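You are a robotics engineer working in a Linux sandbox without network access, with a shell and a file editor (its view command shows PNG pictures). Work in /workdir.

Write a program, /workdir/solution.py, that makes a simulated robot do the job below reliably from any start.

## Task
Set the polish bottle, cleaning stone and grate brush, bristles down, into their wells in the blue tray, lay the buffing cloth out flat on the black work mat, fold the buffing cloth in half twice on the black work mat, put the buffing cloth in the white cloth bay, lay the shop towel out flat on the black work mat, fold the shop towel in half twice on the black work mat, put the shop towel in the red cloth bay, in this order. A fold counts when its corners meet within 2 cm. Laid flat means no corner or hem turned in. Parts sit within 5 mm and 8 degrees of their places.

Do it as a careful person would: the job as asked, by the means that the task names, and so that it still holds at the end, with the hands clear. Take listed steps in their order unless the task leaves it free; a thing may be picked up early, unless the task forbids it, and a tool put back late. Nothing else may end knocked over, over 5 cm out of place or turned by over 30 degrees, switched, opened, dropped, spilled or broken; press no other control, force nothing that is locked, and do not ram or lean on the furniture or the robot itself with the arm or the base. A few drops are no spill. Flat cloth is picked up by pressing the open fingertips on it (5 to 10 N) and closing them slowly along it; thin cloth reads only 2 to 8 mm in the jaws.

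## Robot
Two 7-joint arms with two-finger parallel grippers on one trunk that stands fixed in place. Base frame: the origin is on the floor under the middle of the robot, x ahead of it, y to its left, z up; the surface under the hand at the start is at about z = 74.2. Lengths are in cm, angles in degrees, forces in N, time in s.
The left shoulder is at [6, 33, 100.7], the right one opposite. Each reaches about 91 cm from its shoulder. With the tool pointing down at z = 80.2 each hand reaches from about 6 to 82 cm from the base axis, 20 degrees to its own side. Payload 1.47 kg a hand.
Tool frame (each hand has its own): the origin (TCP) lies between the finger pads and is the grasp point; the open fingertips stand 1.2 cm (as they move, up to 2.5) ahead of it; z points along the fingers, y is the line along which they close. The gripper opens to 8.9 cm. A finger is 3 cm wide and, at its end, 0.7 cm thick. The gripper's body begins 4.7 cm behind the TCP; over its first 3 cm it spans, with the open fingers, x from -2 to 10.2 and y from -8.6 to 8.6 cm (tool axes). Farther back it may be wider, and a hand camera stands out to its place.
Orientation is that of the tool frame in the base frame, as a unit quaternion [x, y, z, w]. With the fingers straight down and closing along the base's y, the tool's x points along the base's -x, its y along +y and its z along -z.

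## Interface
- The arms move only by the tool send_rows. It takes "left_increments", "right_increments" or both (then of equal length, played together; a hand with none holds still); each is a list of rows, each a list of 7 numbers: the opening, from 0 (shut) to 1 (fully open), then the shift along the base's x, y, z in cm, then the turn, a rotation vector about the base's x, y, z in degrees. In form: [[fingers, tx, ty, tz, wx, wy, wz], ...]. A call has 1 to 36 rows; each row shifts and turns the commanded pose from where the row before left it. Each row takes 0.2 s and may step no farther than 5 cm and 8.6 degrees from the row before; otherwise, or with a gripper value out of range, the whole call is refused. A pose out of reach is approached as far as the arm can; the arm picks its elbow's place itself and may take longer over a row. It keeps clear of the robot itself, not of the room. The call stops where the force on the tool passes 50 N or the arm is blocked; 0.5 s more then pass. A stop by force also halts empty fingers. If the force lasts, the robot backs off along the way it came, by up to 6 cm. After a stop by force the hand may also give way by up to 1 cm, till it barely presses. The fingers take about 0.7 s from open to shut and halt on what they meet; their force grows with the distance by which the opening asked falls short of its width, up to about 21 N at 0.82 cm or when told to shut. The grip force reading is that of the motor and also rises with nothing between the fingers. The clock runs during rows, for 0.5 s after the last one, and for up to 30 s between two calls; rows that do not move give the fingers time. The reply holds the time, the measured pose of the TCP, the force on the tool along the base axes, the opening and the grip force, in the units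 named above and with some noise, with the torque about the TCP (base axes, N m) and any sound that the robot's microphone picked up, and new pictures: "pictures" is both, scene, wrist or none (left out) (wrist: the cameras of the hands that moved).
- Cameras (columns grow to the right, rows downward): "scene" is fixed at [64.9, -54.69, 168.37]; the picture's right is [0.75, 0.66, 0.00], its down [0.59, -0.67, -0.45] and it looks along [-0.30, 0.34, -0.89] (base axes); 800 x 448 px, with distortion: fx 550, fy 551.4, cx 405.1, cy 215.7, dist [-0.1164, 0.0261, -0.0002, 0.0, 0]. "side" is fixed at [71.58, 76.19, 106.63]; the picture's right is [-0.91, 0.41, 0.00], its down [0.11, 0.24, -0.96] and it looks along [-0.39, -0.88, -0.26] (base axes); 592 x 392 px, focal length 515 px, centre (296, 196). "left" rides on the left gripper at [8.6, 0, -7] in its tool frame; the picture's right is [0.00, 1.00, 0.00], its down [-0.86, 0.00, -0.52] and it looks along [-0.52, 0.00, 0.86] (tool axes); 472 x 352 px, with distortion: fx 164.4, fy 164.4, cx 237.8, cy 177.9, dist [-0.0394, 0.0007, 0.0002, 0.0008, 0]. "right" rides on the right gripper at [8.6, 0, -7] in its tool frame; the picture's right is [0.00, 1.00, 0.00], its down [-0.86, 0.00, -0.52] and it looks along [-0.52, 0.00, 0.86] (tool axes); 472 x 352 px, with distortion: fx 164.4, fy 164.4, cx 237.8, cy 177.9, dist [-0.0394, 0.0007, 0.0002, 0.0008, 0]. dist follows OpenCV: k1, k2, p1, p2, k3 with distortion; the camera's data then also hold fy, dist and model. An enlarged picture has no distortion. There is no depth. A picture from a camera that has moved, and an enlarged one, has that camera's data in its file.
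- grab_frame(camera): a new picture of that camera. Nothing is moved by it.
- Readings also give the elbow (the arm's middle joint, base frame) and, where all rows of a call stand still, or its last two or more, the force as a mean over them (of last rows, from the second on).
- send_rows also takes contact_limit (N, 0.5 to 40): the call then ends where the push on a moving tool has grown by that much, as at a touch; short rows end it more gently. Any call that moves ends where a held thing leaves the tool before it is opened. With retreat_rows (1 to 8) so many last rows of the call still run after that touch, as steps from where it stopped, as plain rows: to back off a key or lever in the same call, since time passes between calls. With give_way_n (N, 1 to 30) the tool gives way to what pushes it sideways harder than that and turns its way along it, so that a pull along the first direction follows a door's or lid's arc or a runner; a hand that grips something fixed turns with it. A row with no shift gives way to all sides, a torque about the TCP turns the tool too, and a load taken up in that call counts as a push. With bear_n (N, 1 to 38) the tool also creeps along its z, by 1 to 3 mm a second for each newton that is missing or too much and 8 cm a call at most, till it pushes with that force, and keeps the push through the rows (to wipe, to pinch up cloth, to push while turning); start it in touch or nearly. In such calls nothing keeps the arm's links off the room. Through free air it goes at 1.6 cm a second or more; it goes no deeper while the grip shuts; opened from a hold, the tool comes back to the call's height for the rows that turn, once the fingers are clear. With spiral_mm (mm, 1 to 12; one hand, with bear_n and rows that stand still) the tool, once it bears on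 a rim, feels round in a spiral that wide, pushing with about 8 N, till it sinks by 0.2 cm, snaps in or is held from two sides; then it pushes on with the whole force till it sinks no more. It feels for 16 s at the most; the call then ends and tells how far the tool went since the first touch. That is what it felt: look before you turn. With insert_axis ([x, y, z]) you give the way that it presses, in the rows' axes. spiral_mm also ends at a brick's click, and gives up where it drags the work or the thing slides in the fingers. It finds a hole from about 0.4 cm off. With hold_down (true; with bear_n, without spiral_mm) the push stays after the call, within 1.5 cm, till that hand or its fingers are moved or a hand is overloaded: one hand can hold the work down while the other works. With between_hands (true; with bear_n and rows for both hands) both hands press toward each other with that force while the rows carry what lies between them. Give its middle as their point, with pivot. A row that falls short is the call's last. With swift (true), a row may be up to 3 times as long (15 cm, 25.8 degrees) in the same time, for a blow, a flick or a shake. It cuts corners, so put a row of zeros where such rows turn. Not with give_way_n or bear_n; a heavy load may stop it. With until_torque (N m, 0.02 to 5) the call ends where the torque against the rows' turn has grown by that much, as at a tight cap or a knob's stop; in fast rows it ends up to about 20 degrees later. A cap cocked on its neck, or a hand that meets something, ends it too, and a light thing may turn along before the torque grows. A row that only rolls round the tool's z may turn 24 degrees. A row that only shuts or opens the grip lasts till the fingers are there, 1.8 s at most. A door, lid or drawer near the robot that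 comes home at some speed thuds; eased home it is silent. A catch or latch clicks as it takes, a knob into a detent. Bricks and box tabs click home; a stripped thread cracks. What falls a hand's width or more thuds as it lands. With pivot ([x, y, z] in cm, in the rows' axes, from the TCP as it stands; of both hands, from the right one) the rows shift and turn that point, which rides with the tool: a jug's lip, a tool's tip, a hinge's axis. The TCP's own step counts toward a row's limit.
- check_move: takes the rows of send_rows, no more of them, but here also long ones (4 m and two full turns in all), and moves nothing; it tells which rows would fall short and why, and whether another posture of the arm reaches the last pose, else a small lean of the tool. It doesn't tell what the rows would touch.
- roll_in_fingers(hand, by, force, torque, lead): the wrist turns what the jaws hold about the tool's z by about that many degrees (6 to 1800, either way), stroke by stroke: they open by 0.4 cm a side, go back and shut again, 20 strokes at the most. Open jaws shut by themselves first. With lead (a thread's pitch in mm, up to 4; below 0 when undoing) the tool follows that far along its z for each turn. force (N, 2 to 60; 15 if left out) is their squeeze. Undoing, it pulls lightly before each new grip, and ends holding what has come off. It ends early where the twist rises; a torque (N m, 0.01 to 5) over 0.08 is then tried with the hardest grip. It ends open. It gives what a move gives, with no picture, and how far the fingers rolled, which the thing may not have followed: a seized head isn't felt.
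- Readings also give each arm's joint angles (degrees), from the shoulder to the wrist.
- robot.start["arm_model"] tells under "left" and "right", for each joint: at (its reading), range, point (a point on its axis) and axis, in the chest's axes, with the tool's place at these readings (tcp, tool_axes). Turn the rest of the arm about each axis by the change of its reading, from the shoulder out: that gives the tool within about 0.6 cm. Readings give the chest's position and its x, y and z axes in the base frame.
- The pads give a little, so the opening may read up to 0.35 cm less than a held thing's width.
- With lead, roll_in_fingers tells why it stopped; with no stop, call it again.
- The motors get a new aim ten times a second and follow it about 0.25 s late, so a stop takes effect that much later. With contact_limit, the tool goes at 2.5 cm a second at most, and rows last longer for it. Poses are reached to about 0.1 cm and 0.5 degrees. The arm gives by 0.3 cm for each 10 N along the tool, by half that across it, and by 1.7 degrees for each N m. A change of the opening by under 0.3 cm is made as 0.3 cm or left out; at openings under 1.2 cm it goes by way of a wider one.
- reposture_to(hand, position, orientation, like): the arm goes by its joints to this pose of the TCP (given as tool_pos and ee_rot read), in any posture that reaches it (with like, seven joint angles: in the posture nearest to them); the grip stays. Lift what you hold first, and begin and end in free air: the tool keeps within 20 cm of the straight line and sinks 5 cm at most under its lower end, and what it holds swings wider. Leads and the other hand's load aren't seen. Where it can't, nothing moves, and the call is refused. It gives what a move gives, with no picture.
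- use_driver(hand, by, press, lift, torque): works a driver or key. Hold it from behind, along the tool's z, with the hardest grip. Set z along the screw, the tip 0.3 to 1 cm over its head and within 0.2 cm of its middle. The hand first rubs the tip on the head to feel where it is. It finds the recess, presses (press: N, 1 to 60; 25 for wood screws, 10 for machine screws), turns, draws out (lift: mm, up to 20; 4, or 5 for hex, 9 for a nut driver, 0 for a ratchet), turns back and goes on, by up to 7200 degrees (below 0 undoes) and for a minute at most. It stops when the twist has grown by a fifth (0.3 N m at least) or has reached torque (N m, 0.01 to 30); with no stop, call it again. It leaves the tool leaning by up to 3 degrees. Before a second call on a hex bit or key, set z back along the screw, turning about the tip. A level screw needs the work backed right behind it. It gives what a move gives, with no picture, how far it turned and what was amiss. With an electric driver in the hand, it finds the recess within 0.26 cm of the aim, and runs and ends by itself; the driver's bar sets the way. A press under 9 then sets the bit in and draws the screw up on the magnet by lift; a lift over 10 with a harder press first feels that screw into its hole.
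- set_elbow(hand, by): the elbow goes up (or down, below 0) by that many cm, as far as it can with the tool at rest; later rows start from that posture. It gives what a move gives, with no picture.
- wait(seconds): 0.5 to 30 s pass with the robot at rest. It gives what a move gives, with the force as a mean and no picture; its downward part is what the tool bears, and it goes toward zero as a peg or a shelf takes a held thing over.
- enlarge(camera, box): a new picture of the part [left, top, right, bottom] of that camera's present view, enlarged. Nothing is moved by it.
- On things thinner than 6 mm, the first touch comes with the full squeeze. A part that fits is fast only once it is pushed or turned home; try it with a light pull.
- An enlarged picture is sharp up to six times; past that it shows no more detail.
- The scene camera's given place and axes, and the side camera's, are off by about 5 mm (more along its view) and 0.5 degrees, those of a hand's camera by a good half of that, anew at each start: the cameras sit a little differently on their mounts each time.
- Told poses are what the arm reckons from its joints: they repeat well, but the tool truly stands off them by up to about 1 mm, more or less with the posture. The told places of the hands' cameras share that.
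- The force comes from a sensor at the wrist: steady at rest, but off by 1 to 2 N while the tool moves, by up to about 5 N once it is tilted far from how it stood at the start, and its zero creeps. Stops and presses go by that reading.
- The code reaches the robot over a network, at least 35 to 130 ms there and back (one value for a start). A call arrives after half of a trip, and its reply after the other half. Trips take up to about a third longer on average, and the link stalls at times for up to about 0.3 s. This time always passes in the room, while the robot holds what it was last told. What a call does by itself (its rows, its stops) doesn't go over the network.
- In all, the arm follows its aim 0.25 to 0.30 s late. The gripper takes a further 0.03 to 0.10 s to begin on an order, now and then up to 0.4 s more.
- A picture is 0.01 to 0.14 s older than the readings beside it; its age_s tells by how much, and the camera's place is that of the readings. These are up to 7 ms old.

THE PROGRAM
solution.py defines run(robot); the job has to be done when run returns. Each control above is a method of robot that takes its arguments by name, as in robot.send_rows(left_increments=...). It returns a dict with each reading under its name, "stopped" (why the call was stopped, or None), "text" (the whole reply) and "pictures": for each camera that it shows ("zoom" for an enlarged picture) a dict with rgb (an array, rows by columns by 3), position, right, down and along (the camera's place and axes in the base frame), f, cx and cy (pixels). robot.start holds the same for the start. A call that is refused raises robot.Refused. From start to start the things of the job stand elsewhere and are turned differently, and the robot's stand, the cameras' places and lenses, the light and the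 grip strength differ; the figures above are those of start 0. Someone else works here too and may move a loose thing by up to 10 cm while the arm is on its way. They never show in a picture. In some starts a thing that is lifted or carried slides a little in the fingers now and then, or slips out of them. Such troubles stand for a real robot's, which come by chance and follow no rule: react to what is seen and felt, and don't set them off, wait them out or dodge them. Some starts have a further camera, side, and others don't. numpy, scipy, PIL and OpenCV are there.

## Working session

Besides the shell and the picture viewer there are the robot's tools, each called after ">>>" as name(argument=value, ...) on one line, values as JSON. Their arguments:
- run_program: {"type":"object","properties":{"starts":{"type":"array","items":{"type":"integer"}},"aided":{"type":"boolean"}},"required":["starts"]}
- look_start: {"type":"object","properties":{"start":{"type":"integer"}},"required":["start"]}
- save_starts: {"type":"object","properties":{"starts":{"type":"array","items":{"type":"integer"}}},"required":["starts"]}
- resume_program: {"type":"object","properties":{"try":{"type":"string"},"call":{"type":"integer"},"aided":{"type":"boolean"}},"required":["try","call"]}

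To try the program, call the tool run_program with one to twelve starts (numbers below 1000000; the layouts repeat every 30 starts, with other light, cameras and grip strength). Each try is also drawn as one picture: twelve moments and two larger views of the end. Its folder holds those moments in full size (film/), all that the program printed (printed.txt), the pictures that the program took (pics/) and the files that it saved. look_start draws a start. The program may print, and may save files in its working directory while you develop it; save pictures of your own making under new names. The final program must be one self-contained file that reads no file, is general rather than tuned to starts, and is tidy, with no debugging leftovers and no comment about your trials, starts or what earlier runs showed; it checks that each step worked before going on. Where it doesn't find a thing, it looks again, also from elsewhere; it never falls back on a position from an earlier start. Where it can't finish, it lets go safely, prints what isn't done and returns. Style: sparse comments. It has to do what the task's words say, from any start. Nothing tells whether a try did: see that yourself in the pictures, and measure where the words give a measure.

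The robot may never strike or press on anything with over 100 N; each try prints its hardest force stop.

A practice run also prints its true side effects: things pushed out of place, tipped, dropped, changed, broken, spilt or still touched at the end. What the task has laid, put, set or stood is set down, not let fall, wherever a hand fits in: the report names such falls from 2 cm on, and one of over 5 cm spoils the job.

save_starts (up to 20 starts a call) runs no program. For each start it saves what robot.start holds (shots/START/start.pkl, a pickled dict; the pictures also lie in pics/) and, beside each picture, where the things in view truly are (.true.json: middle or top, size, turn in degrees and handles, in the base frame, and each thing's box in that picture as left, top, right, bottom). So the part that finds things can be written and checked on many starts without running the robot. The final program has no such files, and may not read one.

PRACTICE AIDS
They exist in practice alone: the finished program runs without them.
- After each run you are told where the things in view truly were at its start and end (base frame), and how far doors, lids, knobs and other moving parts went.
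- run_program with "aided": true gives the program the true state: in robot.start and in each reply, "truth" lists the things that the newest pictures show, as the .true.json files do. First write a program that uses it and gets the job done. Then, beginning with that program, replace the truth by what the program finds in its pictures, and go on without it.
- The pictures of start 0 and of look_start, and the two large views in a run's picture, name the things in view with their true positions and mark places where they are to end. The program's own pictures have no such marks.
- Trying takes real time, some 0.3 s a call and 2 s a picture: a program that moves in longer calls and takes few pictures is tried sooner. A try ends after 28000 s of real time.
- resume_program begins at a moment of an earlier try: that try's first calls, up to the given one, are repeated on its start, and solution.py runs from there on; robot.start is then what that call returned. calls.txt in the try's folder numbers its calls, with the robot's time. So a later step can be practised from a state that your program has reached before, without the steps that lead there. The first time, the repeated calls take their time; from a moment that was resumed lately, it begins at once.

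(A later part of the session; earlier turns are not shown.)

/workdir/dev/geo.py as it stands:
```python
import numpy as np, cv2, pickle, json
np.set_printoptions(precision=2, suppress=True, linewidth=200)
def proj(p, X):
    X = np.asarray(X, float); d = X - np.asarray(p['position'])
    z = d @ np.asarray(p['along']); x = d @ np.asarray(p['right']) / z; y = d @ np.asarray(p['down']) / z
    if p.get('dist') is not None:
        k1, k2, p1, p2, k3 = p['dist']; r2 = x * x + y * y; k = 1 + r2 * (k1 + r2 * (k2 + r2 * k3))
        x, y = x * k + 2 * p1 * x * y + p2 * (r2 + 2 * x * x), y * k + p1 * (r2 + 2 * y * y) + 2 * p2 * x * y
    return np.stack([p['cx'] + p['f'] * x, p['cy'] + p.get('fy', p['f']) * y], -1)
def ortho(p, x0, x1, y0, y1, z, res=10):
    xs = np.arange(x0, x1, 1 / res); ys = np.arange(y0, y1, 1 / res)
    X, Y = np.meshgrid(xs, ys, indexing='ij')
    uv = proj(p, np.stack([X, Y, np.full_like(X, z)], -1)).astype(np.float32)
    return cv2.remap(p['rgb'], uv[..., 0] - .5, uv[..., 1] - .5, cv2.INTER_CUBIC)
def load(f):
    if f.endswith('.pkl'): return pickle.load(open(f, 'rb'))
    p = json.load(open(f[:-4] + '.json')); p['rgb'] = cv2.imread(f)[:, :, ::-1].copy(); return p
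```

```bash
cd /workdir; sed -n 506,545p runs/120_start20/log.txt | cut -c1-200; ls runs/120_start20/*.pkl | sed 's/.*\///' | tr '\n' ' '; cat dev/pk.py
```

```text
 -> tighten 12.16
   #233 t397.4 send  l [ 27.45   4.18 104.07] F[0.1, -0.7, 0.3] op 0.23 gf 27.2 ey 29 j7 122 J[-1, -34, 42, 127, 22] r [ 27.46 -20.29 103.88] F[-0.2, 1.1, -1.4] op 0.23 gf 28.9 ey -43 j7 -58 J[34, -46
   #234 t402.5 send  l [52.28  4.09 77.09] F[-1.1, 0.8, 1.0] op 0.23 gf 27.7 ey 14 j7 174 J[80, 36, -49, 131, -40] r [ 52.31 -20.18  77.19] F[-0.4, 0.2, -0.2] op 0.23 gf 27.9 ey -12 j7 -8 J[77, 45, -6
   #235 t410.3 send  l [50.57  4.08 82.02] F[0.1, 0.3, 0.3] op 1.79 gf 0.0 ey 23 j7 120 J[42, 23, -10, 113, 5] r [ 50.58 -20.18  81.97] F[-0.2, -0.3, -0.9] op 1.79 gf 0.0 ey -30 j7 -74 J[14, 12, 2, 12
inspect ()
   #236 t412.6 send  l [42.16  3.8  93.93] F[-0.4, 0.0, 0.2] op 1.79 gf 0.0 ey 29 j7 129 J[46, 1, -8, 121, 0] r [ 42.09 -20.13  93.97] F[-0.5, 0.1, -0.5] op 1.79 gf 0.0 ey -33 j7 -71 J[16, -15, 4, 137
   #237 look left
      true [[28.6,3.8,74.3],[34.0,-21.9,74.3],[55.5,-21.4,74.3],[55.1,5.5,74.3]] d [26.3 21.5 26.9 26.6 36.9 34.6] open 0.92 top 76.6
   #238 look right
 -> inspect [area 693 corners [[31.1, -23.8], [55.5, -22.5], [55.5, 5.3], [28.5, 4.0]] sides [24.46 27.86 27.1  27.86] gaps [1.58 0.14 0.57 0.31]]
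spread ([area 693 corners [[31.1, -23.8], [55.5, -22.5], [55.5, 5.3], [28.5, 4.0]] sides [24.46 27.86 27.1  27.86] gaps [1.58 0.14 0.57 0.31]] 0.62)
aim ([area 693 corners [[31.1, -23.8], [55.5, -22.5], [55.5, 5.3], [28.5, 4.0]] sides [24.46 27.86 27.1  27.86] gaps [1.58 0.14 0.57 0.31]] )
   #239 t414.3 send  l [54.09  3.59 85.98] F[-0.2, 0.5, -0.1] op 1.79 gf 0.2 ey 23 j7 119 J[40, 25, -10, 103, 5] r [ 54.26 -20.84  85.92] F[-0.6, 0.0, -0.7] op 1.79 gf 0.0 ey -30 j7 -77 J[13, 13, 1, 1
   #240 look right
   #241 look left
 -> aim {right:[[ 55.33 -21.31] yaw -89] left:[[55.03  3.61] yaw 271]}
pinch ({right:[[ 55.33 -21.31] yaw -89] left:[[55.03  3.61] yaw 271]})
   #242 t416.4 send  l [53.97  3.61 77.32] F[0.0, 0.1, 0.4] op 4.6 gf 0.1 ey 21 j7 118 J[39, 33, -8, 105, 7] r [ 54.35 -21.39  77.44] F[-0.4, -0.3, -0.7] op 4.6 gf 0.1 ey -30 j7 -76 J[10, 23, 4, 121, 
   #243 t418.3 send  l [54.1   3.62 76.79] F[-0.1, 0.0, 0.1] op 4.6 gf 0.0 ey 21 j7 117 J[38, 34, -8, 105, 8] r [ 54.42 -21.27  76.78] F[-0.5, -0.1, -0.5] op 4.6 gf 0.0 ey -30 j7 -76 J[10, 24, 4, 121,
   #244 t421.3 send {'bear_n': 6} l [52.54  3.6  76.85] F[3.3, -0.4, 4.7] op 1.1 gf 13.7 ey 21 j7 117 J[39, 32, -8, 107, 8] r [ 52.69 -21.22  76.81] F[-0.2, -0.7, 4.6] op 0.61 gf 1.8 ey -30 j7 -76 J[1
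   #245 t422.3 send  l [52.44  3.63 77.01] F[1.9, 0.8, 4.7] op 0.84 gf 6.1 ey 21 j7 117 J[39, 32, -8, 107, 8] r [ 52.56 -21.29  76.8 ] F[1.2, 0.7, 1.7] op 0.57 gf 0.3 ey -30 j7 -76 J[10, 22, 4, 124, -
   #246 t427.9 send  l [52.44  3.62 77.01] F[1.6, 0.7, 4.8] op 0.84 gf 5.4 ey 21 j7 117 J[39, 32, -8, 107, 8] r [ 52.47 -21.3   76.8 ] F[0.7, 0.2, 1.9] op 0.23 gf 28.1 ey -30 j7 -76 J[10, 22, 4, 124, 
   #247 t429.7 send  l [52.43  3.64 77.06] F[0.0, -0.3, 0.2] op 1.22 gf 0.0 ey 21 j7 117 J[39, 32, -8, 107, 8] 
   #248 t430.6 send  l [52.45  3.64 77.1 ] F[-0.1, -0.2, 0.4] op 0.23 gf 28.0 ey 21 j7 117 J[39, 32, -8, 107, 8] 
   #249 t431.8 send  l [51.17  3.62 79.63] F[0.1, -0.4, 0.3] op 0.23 gf 28.1 ey 22 j7 118 J[40, 28, -8, 110, 7] r [ 51.45 -21.32  79.74] F[-0.6, -0.1, -0.5] op 0.23 gf 27.9 ey -30 j7 -76 J[10, 17, 5, 
tighten (3)
   #250 t433.6 send {'contact_limit': 2} l [51.23  4.04 79.69] F[0.1, -1.7, 0.3] op 0.23 gf 28.3 ey 22 j7 118 J[40, 27, -8, 110, 7] r [ 51.46 -21.68  79.74] F[-0.5, 1.5, -0.7] op 0.23 gf 27.7 ey -30 j
   #251 t434.6 send  l [51.23  4.01 79.69] F[-0.1, -1.4, 0.3] op 0.23 gf 28.0 ey 22 j7 118 J[40, 27, -8, 110, 7] r [ 51.46 -21.68  79.74] F[-0.4, 1.2, -0.7] op 0.23 gf 27.9 ey -30 j7 -76 J[9, 17, 5, 1
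 -> tighten 12.85
   #252 t438.1 send  l [ 27.46   4.37 103.98] F[0.0, -1.0, 0.2] op 0.23 gf 27.9 ey 38 j7 143 J[52, -24, 1, 128, 0] r [ 27.52 -21.23 104.03] F[-0.4, 1.1, -0.9] op 0.23 gf 27.9 ey -37 j7 -69 J[15, -48, 
   #253 t443.7 send  l [52.3   4.41 77.05] F[-0.8, -0.8, 0.9] op 0.23 gf 27.8 ey 14 j7 176 J[79, 36, -49, 131, -43] r [ 52.31 -21.26  77.07] F[-1.0, 0.5, 1.4] op 0.23 gf 27.8 ey -19 j7 -46 J[63, 30, -
   #254 t451.1 send  l [50.57  4.25 82.07] F[-0.5, -0.9, 0.2] op 1.75 gf 0.0 ey 23 j7 119 J[42, 22, -10, 114, 5] r [ 50.52 -21.3   82.11] F[-0.7, 0.0, -1.0] op 1.79 gf 0.1 ey -29 j7 -79 J[29, 12, -14,
inspect ()
   #255 t452.8 send  l [42.14  3.74 93.95] F[0.0, 0.3, 0.7] op 1.75 gf 0.1 ey 29 j7 129 J[47, 1, -8, 121, 0] r [ 42.15 -20.53  93.94] F[-0.3, 0.0, -0.5] op 1.79 gf 0.1 ey -35 j7 -68 J[30, -15, -11, 13
   #256 look left
      true [[28.9,3.0,74.3],[35.7,-22.9,74.3],[55.2,-21.0,74.3],[55.3,6.0,74.4]] d [26.8 19.6 27.  26.6 35.6 34.9] open 0.88 top 76.9
   #257 look right
 -> inspect [area 668 corners [[33.6, -24.1], [56.9, -22.3], [55.3, 5.8], [28.8, 3.3]] sides [23.36 28.11 26.66 27.8 ] gaps [0.88 0.14 0.37 0.36]]
spread ([area 668 corners [[33.6, -24.1], [56.9, -22.3], [55.3, 5.8], [28.8, 3.3]] sides [23.36 28.11 26.66 27.8 ] gaps [0.88 0.14 0.37 0.36]] 1.59)
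aim ([area 668 corners [[33.6, -24.1], [56.9, -22.3], [55.3, 5.8], [28.8, 3.3]] sides [23.36 28.11 26.66 27.8 ] gaps [0.88 0.14 0.37 0.36]] )
v003.pkl v005.pkl v007.pkl v009.pkl v011.pkl v013.pkl v025.pkl v027.pkl v029.pkl v031.pkl v043.pkl v045.pkl v047.pkl v049.pkl v061.pkl v063.pkl v066.pkl v068.pkl v070.pkl v072.pkl v073.pkl v086.pkl v087.pkl v099.pkl v100.pkl v106.pkl v107.pkl v119.pkl v120.pkl v123.pkl v129.pkl v132.pkl v139.pkl v145.pkl v146.pkl v149.pkl v150.pkl v152.pkl v154.pkl v156.pkl v166.pkl v169.pkl v174.pkl v179.pkl v181.pkl v182.pkl v189.pkl v190.pkl v197.pkl v198.pkl v205.pkl v206.pkl v208.pkl v210.pkl v213.pkl v214.pkl v221.pkl v223.pkl v224.pkl v237.pkl v238.pkl v240.pkl v241.pkl v256.pkl v257.pkl v259.pkl v260.pkl v277.pkl v278.pkl v280.pkl v281.pkl v294.pkl v295.pkl v297.pkl v298.pkl v311.pkl v312.pkl v314.pkl v315.pkl v328.pkl v329.pkl v331.pkl v332.pkl v345.pkl v346.pkl v348.pkl v349.pkl v366.pkl v367.pkl v373.pkl v374.pkl v376.pkl v377.pkl v392.pkl v393.pkl v395.pkl v396.pkl v409.pkl v410.pkl v412.pkl v413.pkl v428.pkl v429.pkl v431.pkl v432.pkl v445.pkl v446.pkl v452.pkl v453.pkl v455.pkl v456.pkl v469.pkl v470.pkl v472.pkl v473.pkl v486.pkl v487.pkl v489.pkl v490.pkl v507.pkl v508.pkl v510.pkl v511.pkl v526.pkl v527.pkl v529.pkl v530.pkl v543.pkl v544.pkl v546.pkl v547.pkl v560.pkl v561.pkl v563.pkl v564.pkl v569.pkl v570.pkl v572.pkl v573.pkl v578.pkl v579.pkl v581.pkl v582.pkl v587.pkl v588.pkl v590.pkl v591.pkl v596.pkl v597.pkl v599.pkl v600.pkl import sys; sys.path.insert(0,'/workdir/dev')
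from geo import *
# usage: pk.py cols width files...
cols, w = int(sys.argv[1]), int(sys.argv[2]); ims = []
for f in sys.argv[3:]:
    im = load(f)['rgb'][:, :, ::-1]; im = cv2.resize(im, (w, int(im.shape[0] * w / im.shape[1])), interpolation=cv2.INTER_CUBIC if w > im.shape[1] else cv2.INTER_AREA)
    cv2.putText(im, '/'.join(f.split('/')[-2:])[4:-4], (4, 14), 0, .5, (0, 255, 255), 1); ims.append(im)
h = max(i.shape[0] for i in ims); ims = [np.vstack([i, np.zeros((h - i.shape[0], w, 3), np.uint8)]) for i in ims]
ims += [np.zeros((h, w, 3), np.uint8)] * (-len(ims) % cols)
cv2.imwrite('/workdir/view/m.png', np.vstack([np.hstack(ims[i:i + cols]) for i in range(0, len(ims), cols)]))
```

```bash
cd /workdir; R=runs/120_start20; python3 dev/pk.py 3 560 $R/v221.pkl $R/v238.pkl $R/v237.pkl $R/v257.pkl $R/v278.pkl $R/v295.pkl $R/v329.pkl $R/v346.pkl $R/v429.pkl
```

```text
(no output)
```

View /workdir/view/m.png

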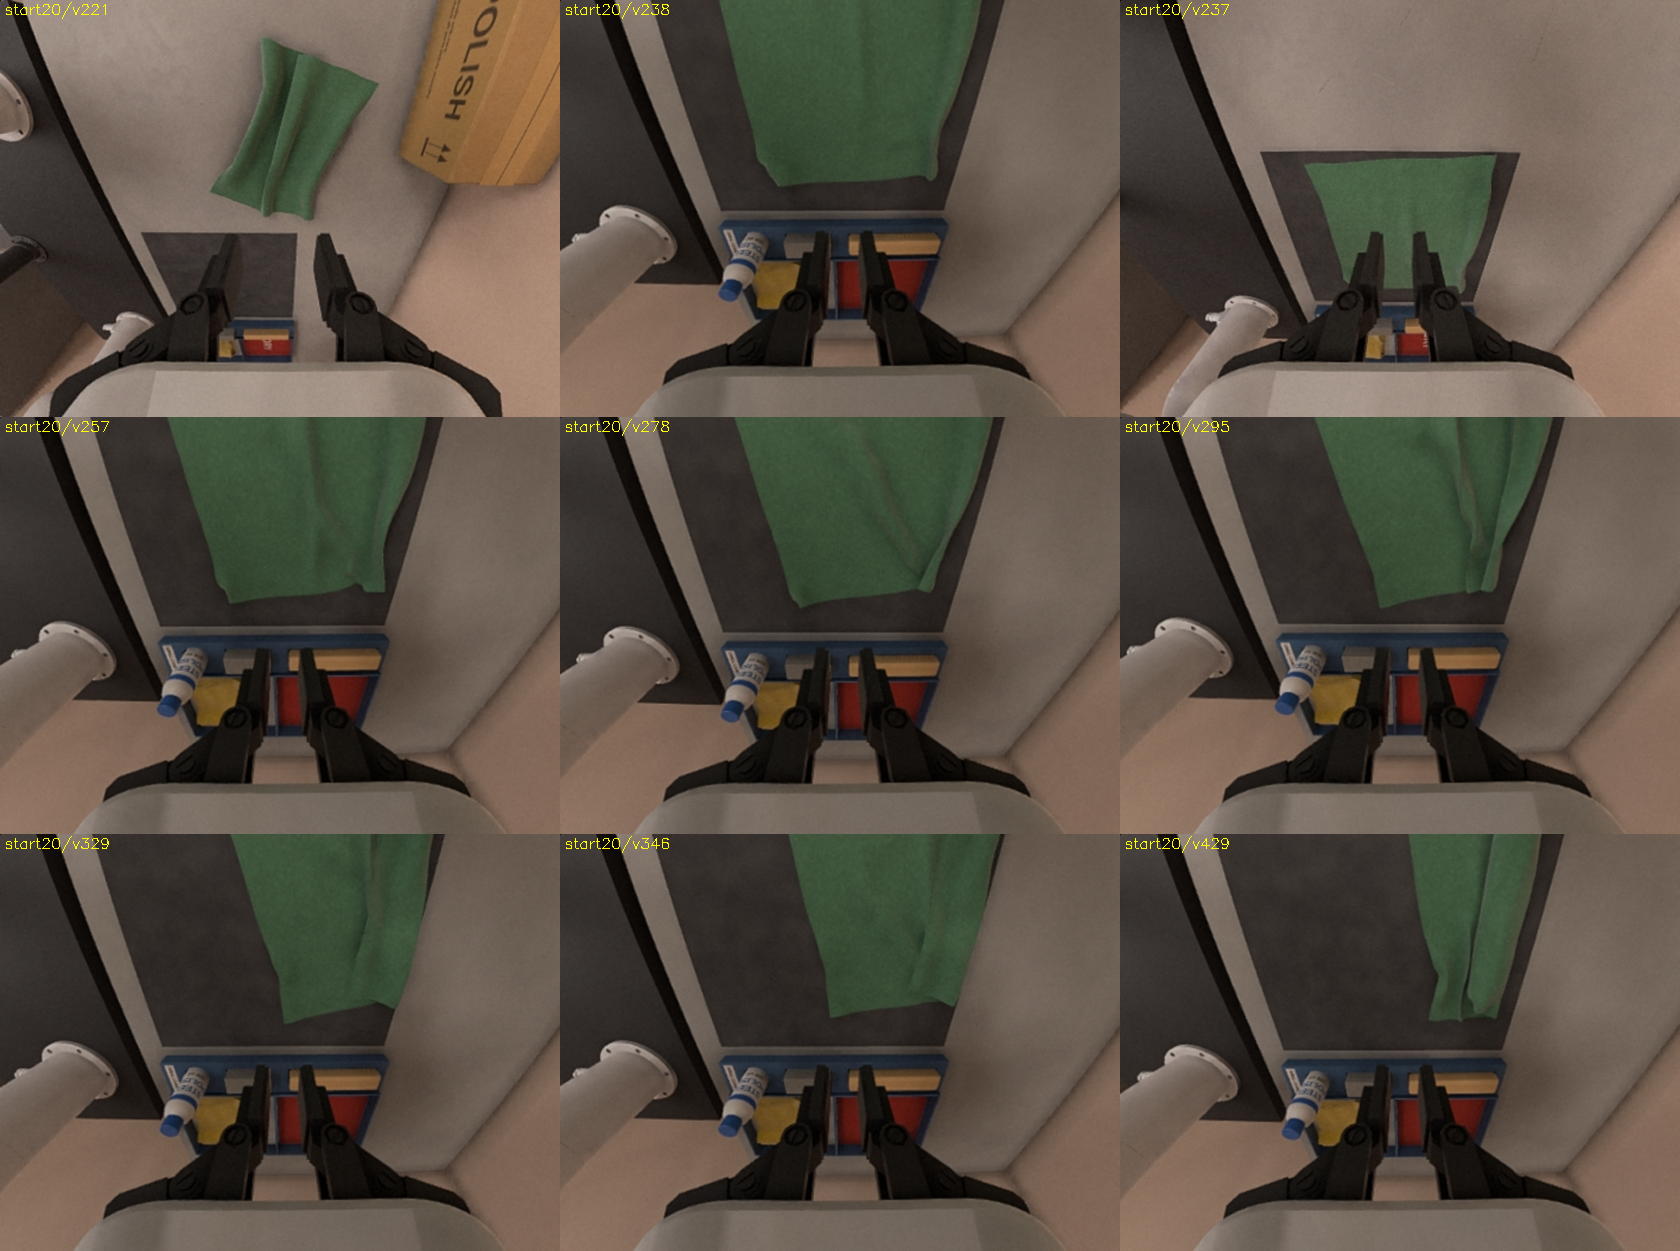

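```bash
cd /workdir; for n in 18 19 20 21 22 23 24 25 26 27 28 29; do echo "== $n"; grep 'RESULT   steps\|RESULT .* square #\|RESULT .* bay #' runs/120_start$n/log.txt | cut -c8-230; done
```

```text
== 18
yellow square #197 c0 [35.6,15.7,74.3] rel [[-0.2,-0.5,1.3],[-0.4,0.5,0.9],[-0.4,-0.5,0.1]] max 1.4 xy 1.0
yellow bay #230 c0 [34.7,-27.9,74.5] rel [[1.4,-1.9,1.5],[1.6,0.8,1.0],[1.0,0.0,0.3]] max 2.8 xy 2.7
  steps yellow true [[-14,-19],[-16,8],[-10,0]] z [15,10,3] max 2.8 seen [[-21,-19],[-1,0],[-1,0]] shift [20,20]
  steps yellow true [[-1,-6],[-14,10],[-9,0]] z [16,9,1] max 2.2 seen [[0,-7],[-14,11],[0,-1]] shift [-2,4]
  steps yellow true [[-4,-4],[-14,10],[-9,0]] z [17,9,1] max 1.9 seen [[-3,-5],[-14,11],[-1,-1]] shift [0,0]
yellow square #251 c0 [34.7,-27.9,74.5] rel [[0.4,-0.4,1.7],[1.4,1.0,0.9],[0.9,0.0,0.1]] max 1.9 xy 1.7
green bay #420 c0 [65.8,-29.7,74.5] rel [[-2.4,0.2,0.3],[-2.3,0.0,0.0],[0.3,-2.0,1.4]] max 3.7 xy 3.5
  steps green true [[-24,2],[-23,0],[3,-20]] z [3,0,14] max 3.7 seen [[-24,3],[-1,0],[-1,-1]] shift [20,-10]
  steps green true [[-2,-7],[-3,-8],[10,-19]] z [3,2,5] max 2.2 seen [[-4,-6],[-2,-1],[8,-20]] shift [16,-16]
  steps green true [[16,-22],[14,-19],[20,-28]] z [2,1,2] max 3.4 seen [[13,-19],[-2,1],[19,-26]] shift [10,-6]
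green square #449 c0 [65.9,-29.8,74.5] rel [[2.0,-2.6,0.4],[1.9,-2.2,0.2],[2.0,-2.8,0.1]] max 3.4 xy 3.4
== 19
yellow bay #185 c0 [23.6,-34.2,74.5] rel [[1.8,-2.0,1.4],[1.1,1.2,1.2],[1.7,1.3,0.2]] max 3.5 xy 3.3
  steps yellow true [[-18,-20],[-11,12],[-17,13]] z [14,12,2] max 3.5 seen [[-21,-20],[-8,12],[-1,-1]] shift [20,20]
  steps yellow true [[-4,-5],[-8,14],[-16,13]] z [16,11,2] max 2.6 seen [[-4,-5],[-5,13],[-5,13]] shift [-2,18]
  steps yellow true [[-8,11],[-9,20],[-16,13]] z [15,11,0] max 2.5 seen [[-7,12],[-5,19],[-5,19]] shift [2,6]
yellow square #207 c0 [23.6,-34.2,74.5] rel [[0.8,1.1,1.5],[0.9,2.0,1.1],[1.6,1.3,0.0]] max 2.5 xy 2.2
green bay #398 c0 [56.0,-33.0,74.5] rel [[-2.0,-4.8,3.0],[-1.8,-4.5,1.4],[1.3,-1.3,0.4]] max 6.0 xy 5.2
  steps green true [[-20,-48],[-18,-45],[13,-13]] z [30,14,4] max 6.0 seen [[-32,-43],[-2,0],[11,-13]] shift [20,20]
  steps green true [[-1,-44],[-7,-45],[19,-14]] z [23,11,10] max 5.0 seen [[-7,-41],[-1,1],[17,-14]] shift [12,20]
  steps green true [[1,-28],[-4,-37],[20,-9]] z [21,9,14] max 3.8 seen [[-3,-25],[18,-8],[18,-8]] shift [20,20]
green square #427 c0 [55.5,-31.5,74.5] rel [[1.0,-0.9,1.6],[0.4,-2.8,0.6],[2.2,-0.7,0.9]] max 2.9 xy 2.8
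== 20
yellow bay #179 c0 [24.5,-38.6,74.5] rel [[1.5,-0.7,1.4],[1.3,0.8,1.1],[1.0,-0.2,0.2]] max 2.2 xy 1.7
  steps yellow true [[-15,-7],[-13,8],[-10,-2]] z [14,11,2] max 2.2 seen [[-22,-7],[-12,8],[-2,0]] shift [20,6]
  steps yellow true [[4,-7],[-4,8],[-5,-3]] z [13,9,1] max 1.7 seen [[2,-6],[-2,8],[7,-6]] shift [4,-2]
  steps yellow true [[8,-10],[-4,7],[-5,-3]] z [13,9,1] max 2.1 seen [[6,-10],[-2,8],[12,-10]] shift [4,-2]
yellow square #208 c0 [24.5,-38.6,74.5] rel [[-1.1,-1.4,1.4],[0.3,0.7,1.0],[0.5,-0.3,0.1]] max 2.6 xy 2.5
== 21
yellow square #160 c0 [35.8,15.6,74.3] rel [[-0.2,-0.4,1.4],[-0.7,1.0,1.0],[0.0,-0.2,0.1]] max 1.7 xy 1.5
yellow bay #193 c0 [34.2,-29.9,74.5] rel [[1.1,-1.4,1.5],[-0.9,-1.2,1.1],[1.0,-0.2,0.3]] max 2.3 xy 2.1
  steps yellow true [[-11,-14],[9,-12],[-10,-2]] z [15,11,3] max 2.3 seen [[-12,-12],[-2,0],[9,-12]] shift [16,0]
  steps yellow true [[2,-17],[9,-14],[-4,-2]] z [16,14,2] max 2.3 seen [[-4,-9],[-2,0],[8,-13]] shift [14,-6]
  steps yellow true [[9,-22],[9,-16],[-3,-2]] z [15,14,3] max 2.8 seen [[-2,-13],[-2,0],[8,-15]] shift [10,-4]
yellow square #222 c0 [34.2,-29.9,74.5] rel [[-0.9,-2.3,1.4],[-0.9,-1.7,1.4],[0.3,-0.2,0.2]] max 2.8 xy 2.5
green bay #368 c0 [67.1,-41.4,74.5] rel [[-2.5,-0.2,0.3],[-0.9,-0.4,0.0],[-0.5,1.0,0.2]] max 2.5 xy 2.5
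  steps green true [[-25,2],[-9,4],[-5,-10]] z [3,0,2] max 2.5 seen [[-24,1],[-1,0],[-1,0]] shift [20,-4]
  steps green true [[-6,-2],[5,0],[6,-13]] z [4,1,2] max 1.6 seen [[-6,-5],[5,0],[5,0]] shift [10,4]
green square #381 c0 [67.1,-41.4,74.5] rel [[-0.6,0.2,0.4],[0.5,0.0,0.1],[0.6,1.3,0.2]] max 1.6 xy 1.6
== 22
yellow square #165 c0 [35.1,5.7,74.4] rel [[-0.4,-0.8,1.6],[-0.1,0.1,0.3],[0.4,-0.4,0.1]] max 1.8 xy 0.9
yellow bay #198 c0 [34.4,-38.8,74.5] rel [[1.1,-2.3,1.9],[-0.4,-1.8,0.7],[1.1,-0.1,0.5]] max 3.2 xy 2.5
  steps yellow true [[-11,-23],[4,-18],[-11,-1]] z [19,7,5] max 3.2 seen [[-20,-22],[0,-1],[0,-1]] shift [20,20]
  steps yellow true [[5,-14],[9,-12],[-8,2]] z [23,0,2] max 2.9 seen [[3,-20],[0,-1],[8,-13]] shift [2,6]
  steps yellow true [[5,-16],[9,-12],[-8,1]] z [23,0,2] max 3.0 seen [[2,-12],[0,-1],[9,-12]] shift [8,-2]
yellow square #227 c0 [34.4,-38.7,74.5] rel [[-1.1,-2.0,2.1],[-1.0,-1.2,0.1],[0.7,0.1,0.2]] max 3.4 xy 2.8
green bay #398 c0 [66.9,-39.9,74.5] rel [[-2.2,-1.9,0.6],[-1.9,-1.6,0.4],[0.4,-2.4,1.0]] max 3.0 xy 2.9
  steps green true [[-22,-19],[-19,-16],[4,-24]] z [6,4,10] max 3.0 seen [[-25,-17],[-2,0],[-2,-1]] shift [20,20]
  steps green true [[-8,1],[-6,0],[12,-17]] z [5,3,12] max 2.8 seen [[-10,3],[-2,0],[13,-16]] shift [20,-20]
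  steps green true [[12,-15],[12,-15],[12,-22]] z [6,3,16] max 3.0 seen [[10,-12],[0,1],[13,-14]] shift [6,-2]
green square #427 c0 [67.1,-40.0,74.5] rel [[1.1,-1.6,0.4],[1.1,-1.5,0.3],[1.1,-2.3,1.5]] max 3.0 xy 2.5
== 23
yellow bay #187 c0 [34.0,-28.9,74.5] rel [[2.0,-0.3,1.3],[0.0,-0.2,0.6],[1.2,0.0,0.3]] max 2.4 xy 2.0
  steps yellow true [[-20,-3],[0,-2],[-12,0]] z [13,6,3] max 2.4 seen [[-20,-2],[-1,-1],[0,-2]] shift [20,2]
  steps yellow true [[0,-5],[9,-2],[-6,0]] z [15,5,4] max 1.6 seen [[-1,-2],[8,-1],[9,-2]] shift [10,0]
yellow square #200 c0 [34.0,-28.9,74.5] rel [[0.0,-0.5,1.5],[-0.9,-0.2,0.5],[0.6,0.0,0.4]] max 1.6 xy 1.5
green bay #369 c0 [65.6,-28.6,74.5] rel [[-1.4,-2.9,0.6],[-1.2,-3.2,0.3],[0.6,-1.7,1.4]] max 3.4 xy 3.4
  steps green true [[-14,-29],[-12,-32],[6,-17]] z [6,3,14] max 3.4 seen [[-15,-29],[-1,-1],[6,-16]] shift [20,14]
  steps green true [[4,-20],[4,-23],[16,-10]] z [5,3,11] max 2.4 seen [[2,-19],[17,-9],[17,-9]] shift [14,12]
  steps green true [[15,-11],[15,-16],[24,-6]] z [3,2,10] max 2.7 seen [[14,-12],[24,-5],[25,-5]] shift [10,8]
green square #398 c0 [65.7,-28.5,74.5] rel [[1.9,-0.6,0.4],[1.9,-1.4,0.2],[2.4,-0.5,0.8]] max 2.6 xy 2.5
== 24
yellow bay #189 c0 [30.0,-28.8,74.7] rel [[2.3,0.4,1.0],[0.9,1.0,0.8],[1.1,0.3,0.0]] max 2.5 xy 2.3
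  steps yellow true [[-23,4],[-9,10],[-11,3]] z [10,8,0] max 2.5 seen [[-21,10],[-9,11],[-1,-1]] shift [20,-12]
  steps yellow true [[0,-12],[-8,10],[-10,2]] z [13,8,-1] max 2.4 seen [[2,-12],[-8,10],[-1,-1]] shift [-2,12]
  steps yellow true [[-3,-1],[-9,16],[-11,5]] z [12,8,-1] max 2.0 seen [[-2,-1],[-9,16],[-1,-1]] shift [2,0]
yellow square #211 c0 [30.0,-28.8,74.7] rel [[0.3,-0.1,1.2],[0.9,1.6,0.8],[1.1,0.5,-0.1]] max 2.0 xy 1.8
green bay #349 c0 [61.8,-41.8,74.5] rel [[-0.2,1.0,0.7],[-0.1,0.1,0.2],[-0.7,-0.3,0.3]] max 1.4 xy 1.4
  steps green true [[-2,-10],[-1,-1],[-7,3]] z [7,2,3] max 1.4 seen [[-4,-11],[-1,-1],[-1,-1]] shift [4,10]
green square #354 c0 [61.8,-41.8,74.5] rel [[-0.2,1.0,0.7],[-0.1,0.1,0.2],[-0.7,-0.3,0.3]] max 1.4 xy 1.4
== 25
yellow square #168 c0 [39.6,15.7,74.3] rel [[0.0,-0.9,1.7],[-0.3,0.2,0.9],[0.2,-0.3,0.1]] max 1.9 xy 1.1
yellow bay #199 c0 [39.4,-29.3,74.5] rel [[1.4,-2.0,1.7],[0.6,0.0,1.0],[1.1,0.0,0.2]] max 3.0 xy 2.4
  steps yellow true [[-14,-20],[-6,0],[-11,0]] z [17,10,2] max 3.0 seen [[-21,-26],[-1,-1],[-1,-1]] shift [20,20]
  steps yellow true [[-1,-9],[0,5],[-10,0]] z [19,10,1] max 2.2 seen [[-2,-7],[1,5],[1,5]] shift [2,12]
yellow square #212 c0 [39.4,-29.2,74.5] rel [[0.1,-0.9,1.9],[0.0,0.5,1.0],[1.0,0.0,0.1]] max 2.2 xy 1.4
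green bay #373 c0 [72.3,-41.7,74.5] rel [[-2.2,-0.3,0.7],[-2.1,-1.3,0.0],[-1.0,-0.4,0.8]] max 2.5 xy 2.5
  steps green true [[-22,3],[-21,13],[-10,4]] z [7,0,8] max 2.5 seen [[-22,3],[-24,12],[-3,-1]] shift [18,-8]
  steps green true [[-2,-5],[-7,7],[-3,1]] z [5,2,2] max 1.3 seen [[-2,-6],[-9,7],[-3,0]] shift [0,6]
  steps green true [[-3,-2],[-8,10],[-4,1]] z [5,1,2] max 1.4 seen [[-3,-2],[-11,9],[-3,-1]] shift [0,-2]
green square #394 c0 [72.3,-41.7,74.5] rel [[-0.3,0.2,0.5],[-0.8,-1.0,0.1],[-0.4,-0.1,0.2]] max 1.4 xy 1.3
== 26
yellow bay #192 c0 [23.6,-29.2,74.5] rel [[0.6,-4.1,1.7],[0.2,-3.5,3.1],[1.4,-0.2,0.8]] max 4.7 xy 4.1
  steps yellow true [[-6,-41],[-2,-35],[-14,-2]] z [17,31,8] max 4.7 seen [[-23,-39],[-3,0],[-3,0]] shift [20,20]
  steps yellow true [[-1,-35],[-3,-34],[-14,-2]] z [29,30,6] max 4.5 seen [[2,-34],[-3,1],[-3,0]] shift [-10,20]
  steps yellow true [[-6,-18],[3,-19],[-14,0]] z [26,25,5] max 3.2 seen [[-6,-14],[-3,0],[11,-18]] shift [20,-6]
yellow square #221 c0 [23.6,-29.1,74.5] rel [[0.0,-3.1,3.3],[0.1,-2.3,2.8],[1.3,0.0,0.4]] max 4.5 xy 3.4
green bay #353 c0 [56.3,-42.2,74.5] rel [[-1.6,-0.2,0.5],[-1.0,-0.4,0.3],[-1.1,-0.5,0.1]] max 1.7 xy 1.6
  steps green true [[-16,2],[-10,4],[-11,5]] z [5,3,1] max 1.7 seen [[-16,-1],[-1,-1],[0,-2]] shift [16,0]
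  steps green true [[-1,0],[0,2],[-2,4]] z [5,2,1] max 0.6 seen [[0,-2],[-1,2],[0,1]] shift [0,4]
green square #366 c0 [56.3,-42.2,74.5] rel [[-0.1,0.0,0.5],[0.0,-0.2,0.2],[-0.2,-0.4,0.1]] max 0.6 xy 0.4
== 27
yellow bay #212 c0 [25.3,-46.6,75.0] rel [[2.7,0.1,1.0],[0.9,1.0,1.0],[0.5,0.8,-0.1]] max 2.9 xy 2.7
  steps yellow true [[-27,-1],[-9,-10],[-5,-8]] z [10,10,-1] max 2.9 seen [[-26,-1],[-1,-1],[-1,-1]] shift [20,0]
  steps yellow true [[-9,-3],[6,-12],[0,-10]] z [11,10,-2] max 1.8 seen [[-7,-3],[-2,0],[8,-12]] shift [16,-10]
  steps yellow true [[6,-13],[11,-13],[4,-11]] z [10,9,-3] max 1.9 seen [[8,-14],[-1,0],[12,-13]] shift [2,-2]
yellow square #233 c0 [25.3,-46.6,74.9] rel [[-0.6,1.3,1.0],[-1.1,1.3,0.9],[-0.4,1.1,-0.3]] max 1.9 xy 1.7
green bay #352 c0 [58.0,-45.7,74.5] rel [[-1.9,0.2,0.7],[-0.4,0.7,0.2],[-1.1,-1.2,0.7]] max 2.1 xy 2.0
  steps green true [[-19,-2],[-4,-7],[-11,12]] z [7,2,7] max 2.1 seen [[-19,-2],[-10,11],[0,-1]] shift [20,0]
  steps green true [[0,-6],[4,-8],[-6,11]] z [13,-1,7] max 2.3 seen [[-2,-5],[-6,11],[4,-8]] shift [6,-4]
  steps green true [[4,-10],[4,-11],[-4,9]] z [16,1,8] max 2.3 seen [[2,-10],[-3,9],[6,-11]] shift [4,-2]
green square #381 c0 [58.0,-45.7,74.6] rel [[0.4,1.1,1.6],[0.4,1.1,0.0],[-0.2,-0.9,0.3]] max 2.5 xy 2.1
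== 28
yellow bay #183 c0 [34.9,-36.9,74.5] rel [[2.4,-1.6,1.4],[0.2,0.5,1.0],[1.0,0.5,0.3]] max 3.2 xy 3.0
  steps yellow true [[-24,-16],[-2,5],[-10,5]] z [14,10,3] max 3.2 seen [[-22,-16],[0,5],[0,5]] shift [20,20]
  steps yellow true [[-5,2],[12,4],[-7,5]] z [15,17,2] max 2.4 seen [[-2,-4],[15,3],[15,3]] shift [18,6]
  steps yellow true [[10,2],[18,4],[-5,5]] z [19,16,1] max 2.7 seen [[14,2],[19,5],[20,3]] shift [6,2]
yellow square #204 c0 [34.9,-36.9,74.5] rel [[-1.0,0.2,1.9],[-1.8,0.4,1.6],[0.5,0.5,0.1]] max 2.7 xy 2.3
green bay #336 c0 [67.3,-52.1,74.5] rel [[-2.2,1.9,0.9],[-1.4,0.4,0.6],[-1.4,-0.6,0.5]] max 3.0 xy 2.9
  steps green true [[-22,-19],[-14,-4],[-14,6]] z [9,6,5] max 3.0 seen [[-23,-19],[-3,-1],[-3,-1]] shift [20,20]
  steps green true [[-3,-2],[-1,6],[-3,16]] z [6,4,2] max 1.8 seen [[-4,-3],[-4,15],[-4,15]] shift [0,18]
  steps green true [[-6,14],[-3,20],[-6,21]] z [7,6,5] max 2.2 seen [[-6,12],[-4,19],[-4,19]] shift [2,6]
green square #357 c0 [67.3,-52.2,74.5] rel [[-0.6,-1.4,0.7],[-0.3,-2.0,0.6],[-0.6,-2.1,0.5]] max 2.2 xy 2.2
== 29
yellow bay #189 c0 [24.8,-38.9,74.5] rel [[2.3,-0.8,1.4],[1.7,1.7,0.7],[1.1,-0.2,0.2]] max 2.8 xy 2.6
  steps yellow true [[-23,-8],[-17,17],[-11,-2]] z [14,7,2] max 2.8 seen [[-21,-9],[-17,17],[-1,-1]] shift [12,6]
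  steps yellow true [[-11,-6],[-17,17],[-11,-2]] z [14,7,2] max 2.5 seen [[-11,-6],[-16,17],[-1,-1]] shift [4,2]
  steps yellow true [[-11,-6],[-16,18],[-11,-1]] z [14,7,2] max 2.5 seen [[-10,-6],[-15,17],[-1,-1]] shift [8,4]
yellow square #218 c0 [24.8,-38.9,74.6] rel [[0.6,-0.6,1.4],[1.5,1.8,0.7],[1.1,-0.1,0.1]] max 2.7 xy 2.6
green bay #343 c0 [57.2,-51.6,74.6] rel [[-0.8,-1.3,0.1],[-1.4,-2.7,0.7],[-0.6,-0.4,0.0]] max 3.1 xy 3.0
  steps green true [[-8,13],[-14,27],[-6,4]] z [1,7,0] max 3.1 seen [[-9,13],[-14,27],[-1,0]] shift [6,-16]
  steps green true [[2,-2],[-10,22],[-5,4]] z [3,0,1] max 2.7 seen [[-1,-1],[-11,22],[2,-2]] shift [2,-2]
green square #356 c0 [57.2,-51.6,74.5] rel [[0.2,0.2,0.3],[-1.0,-2.2,0.0],[-0.5,-0.4,0.1]] max 2.7 xy 2.7
```

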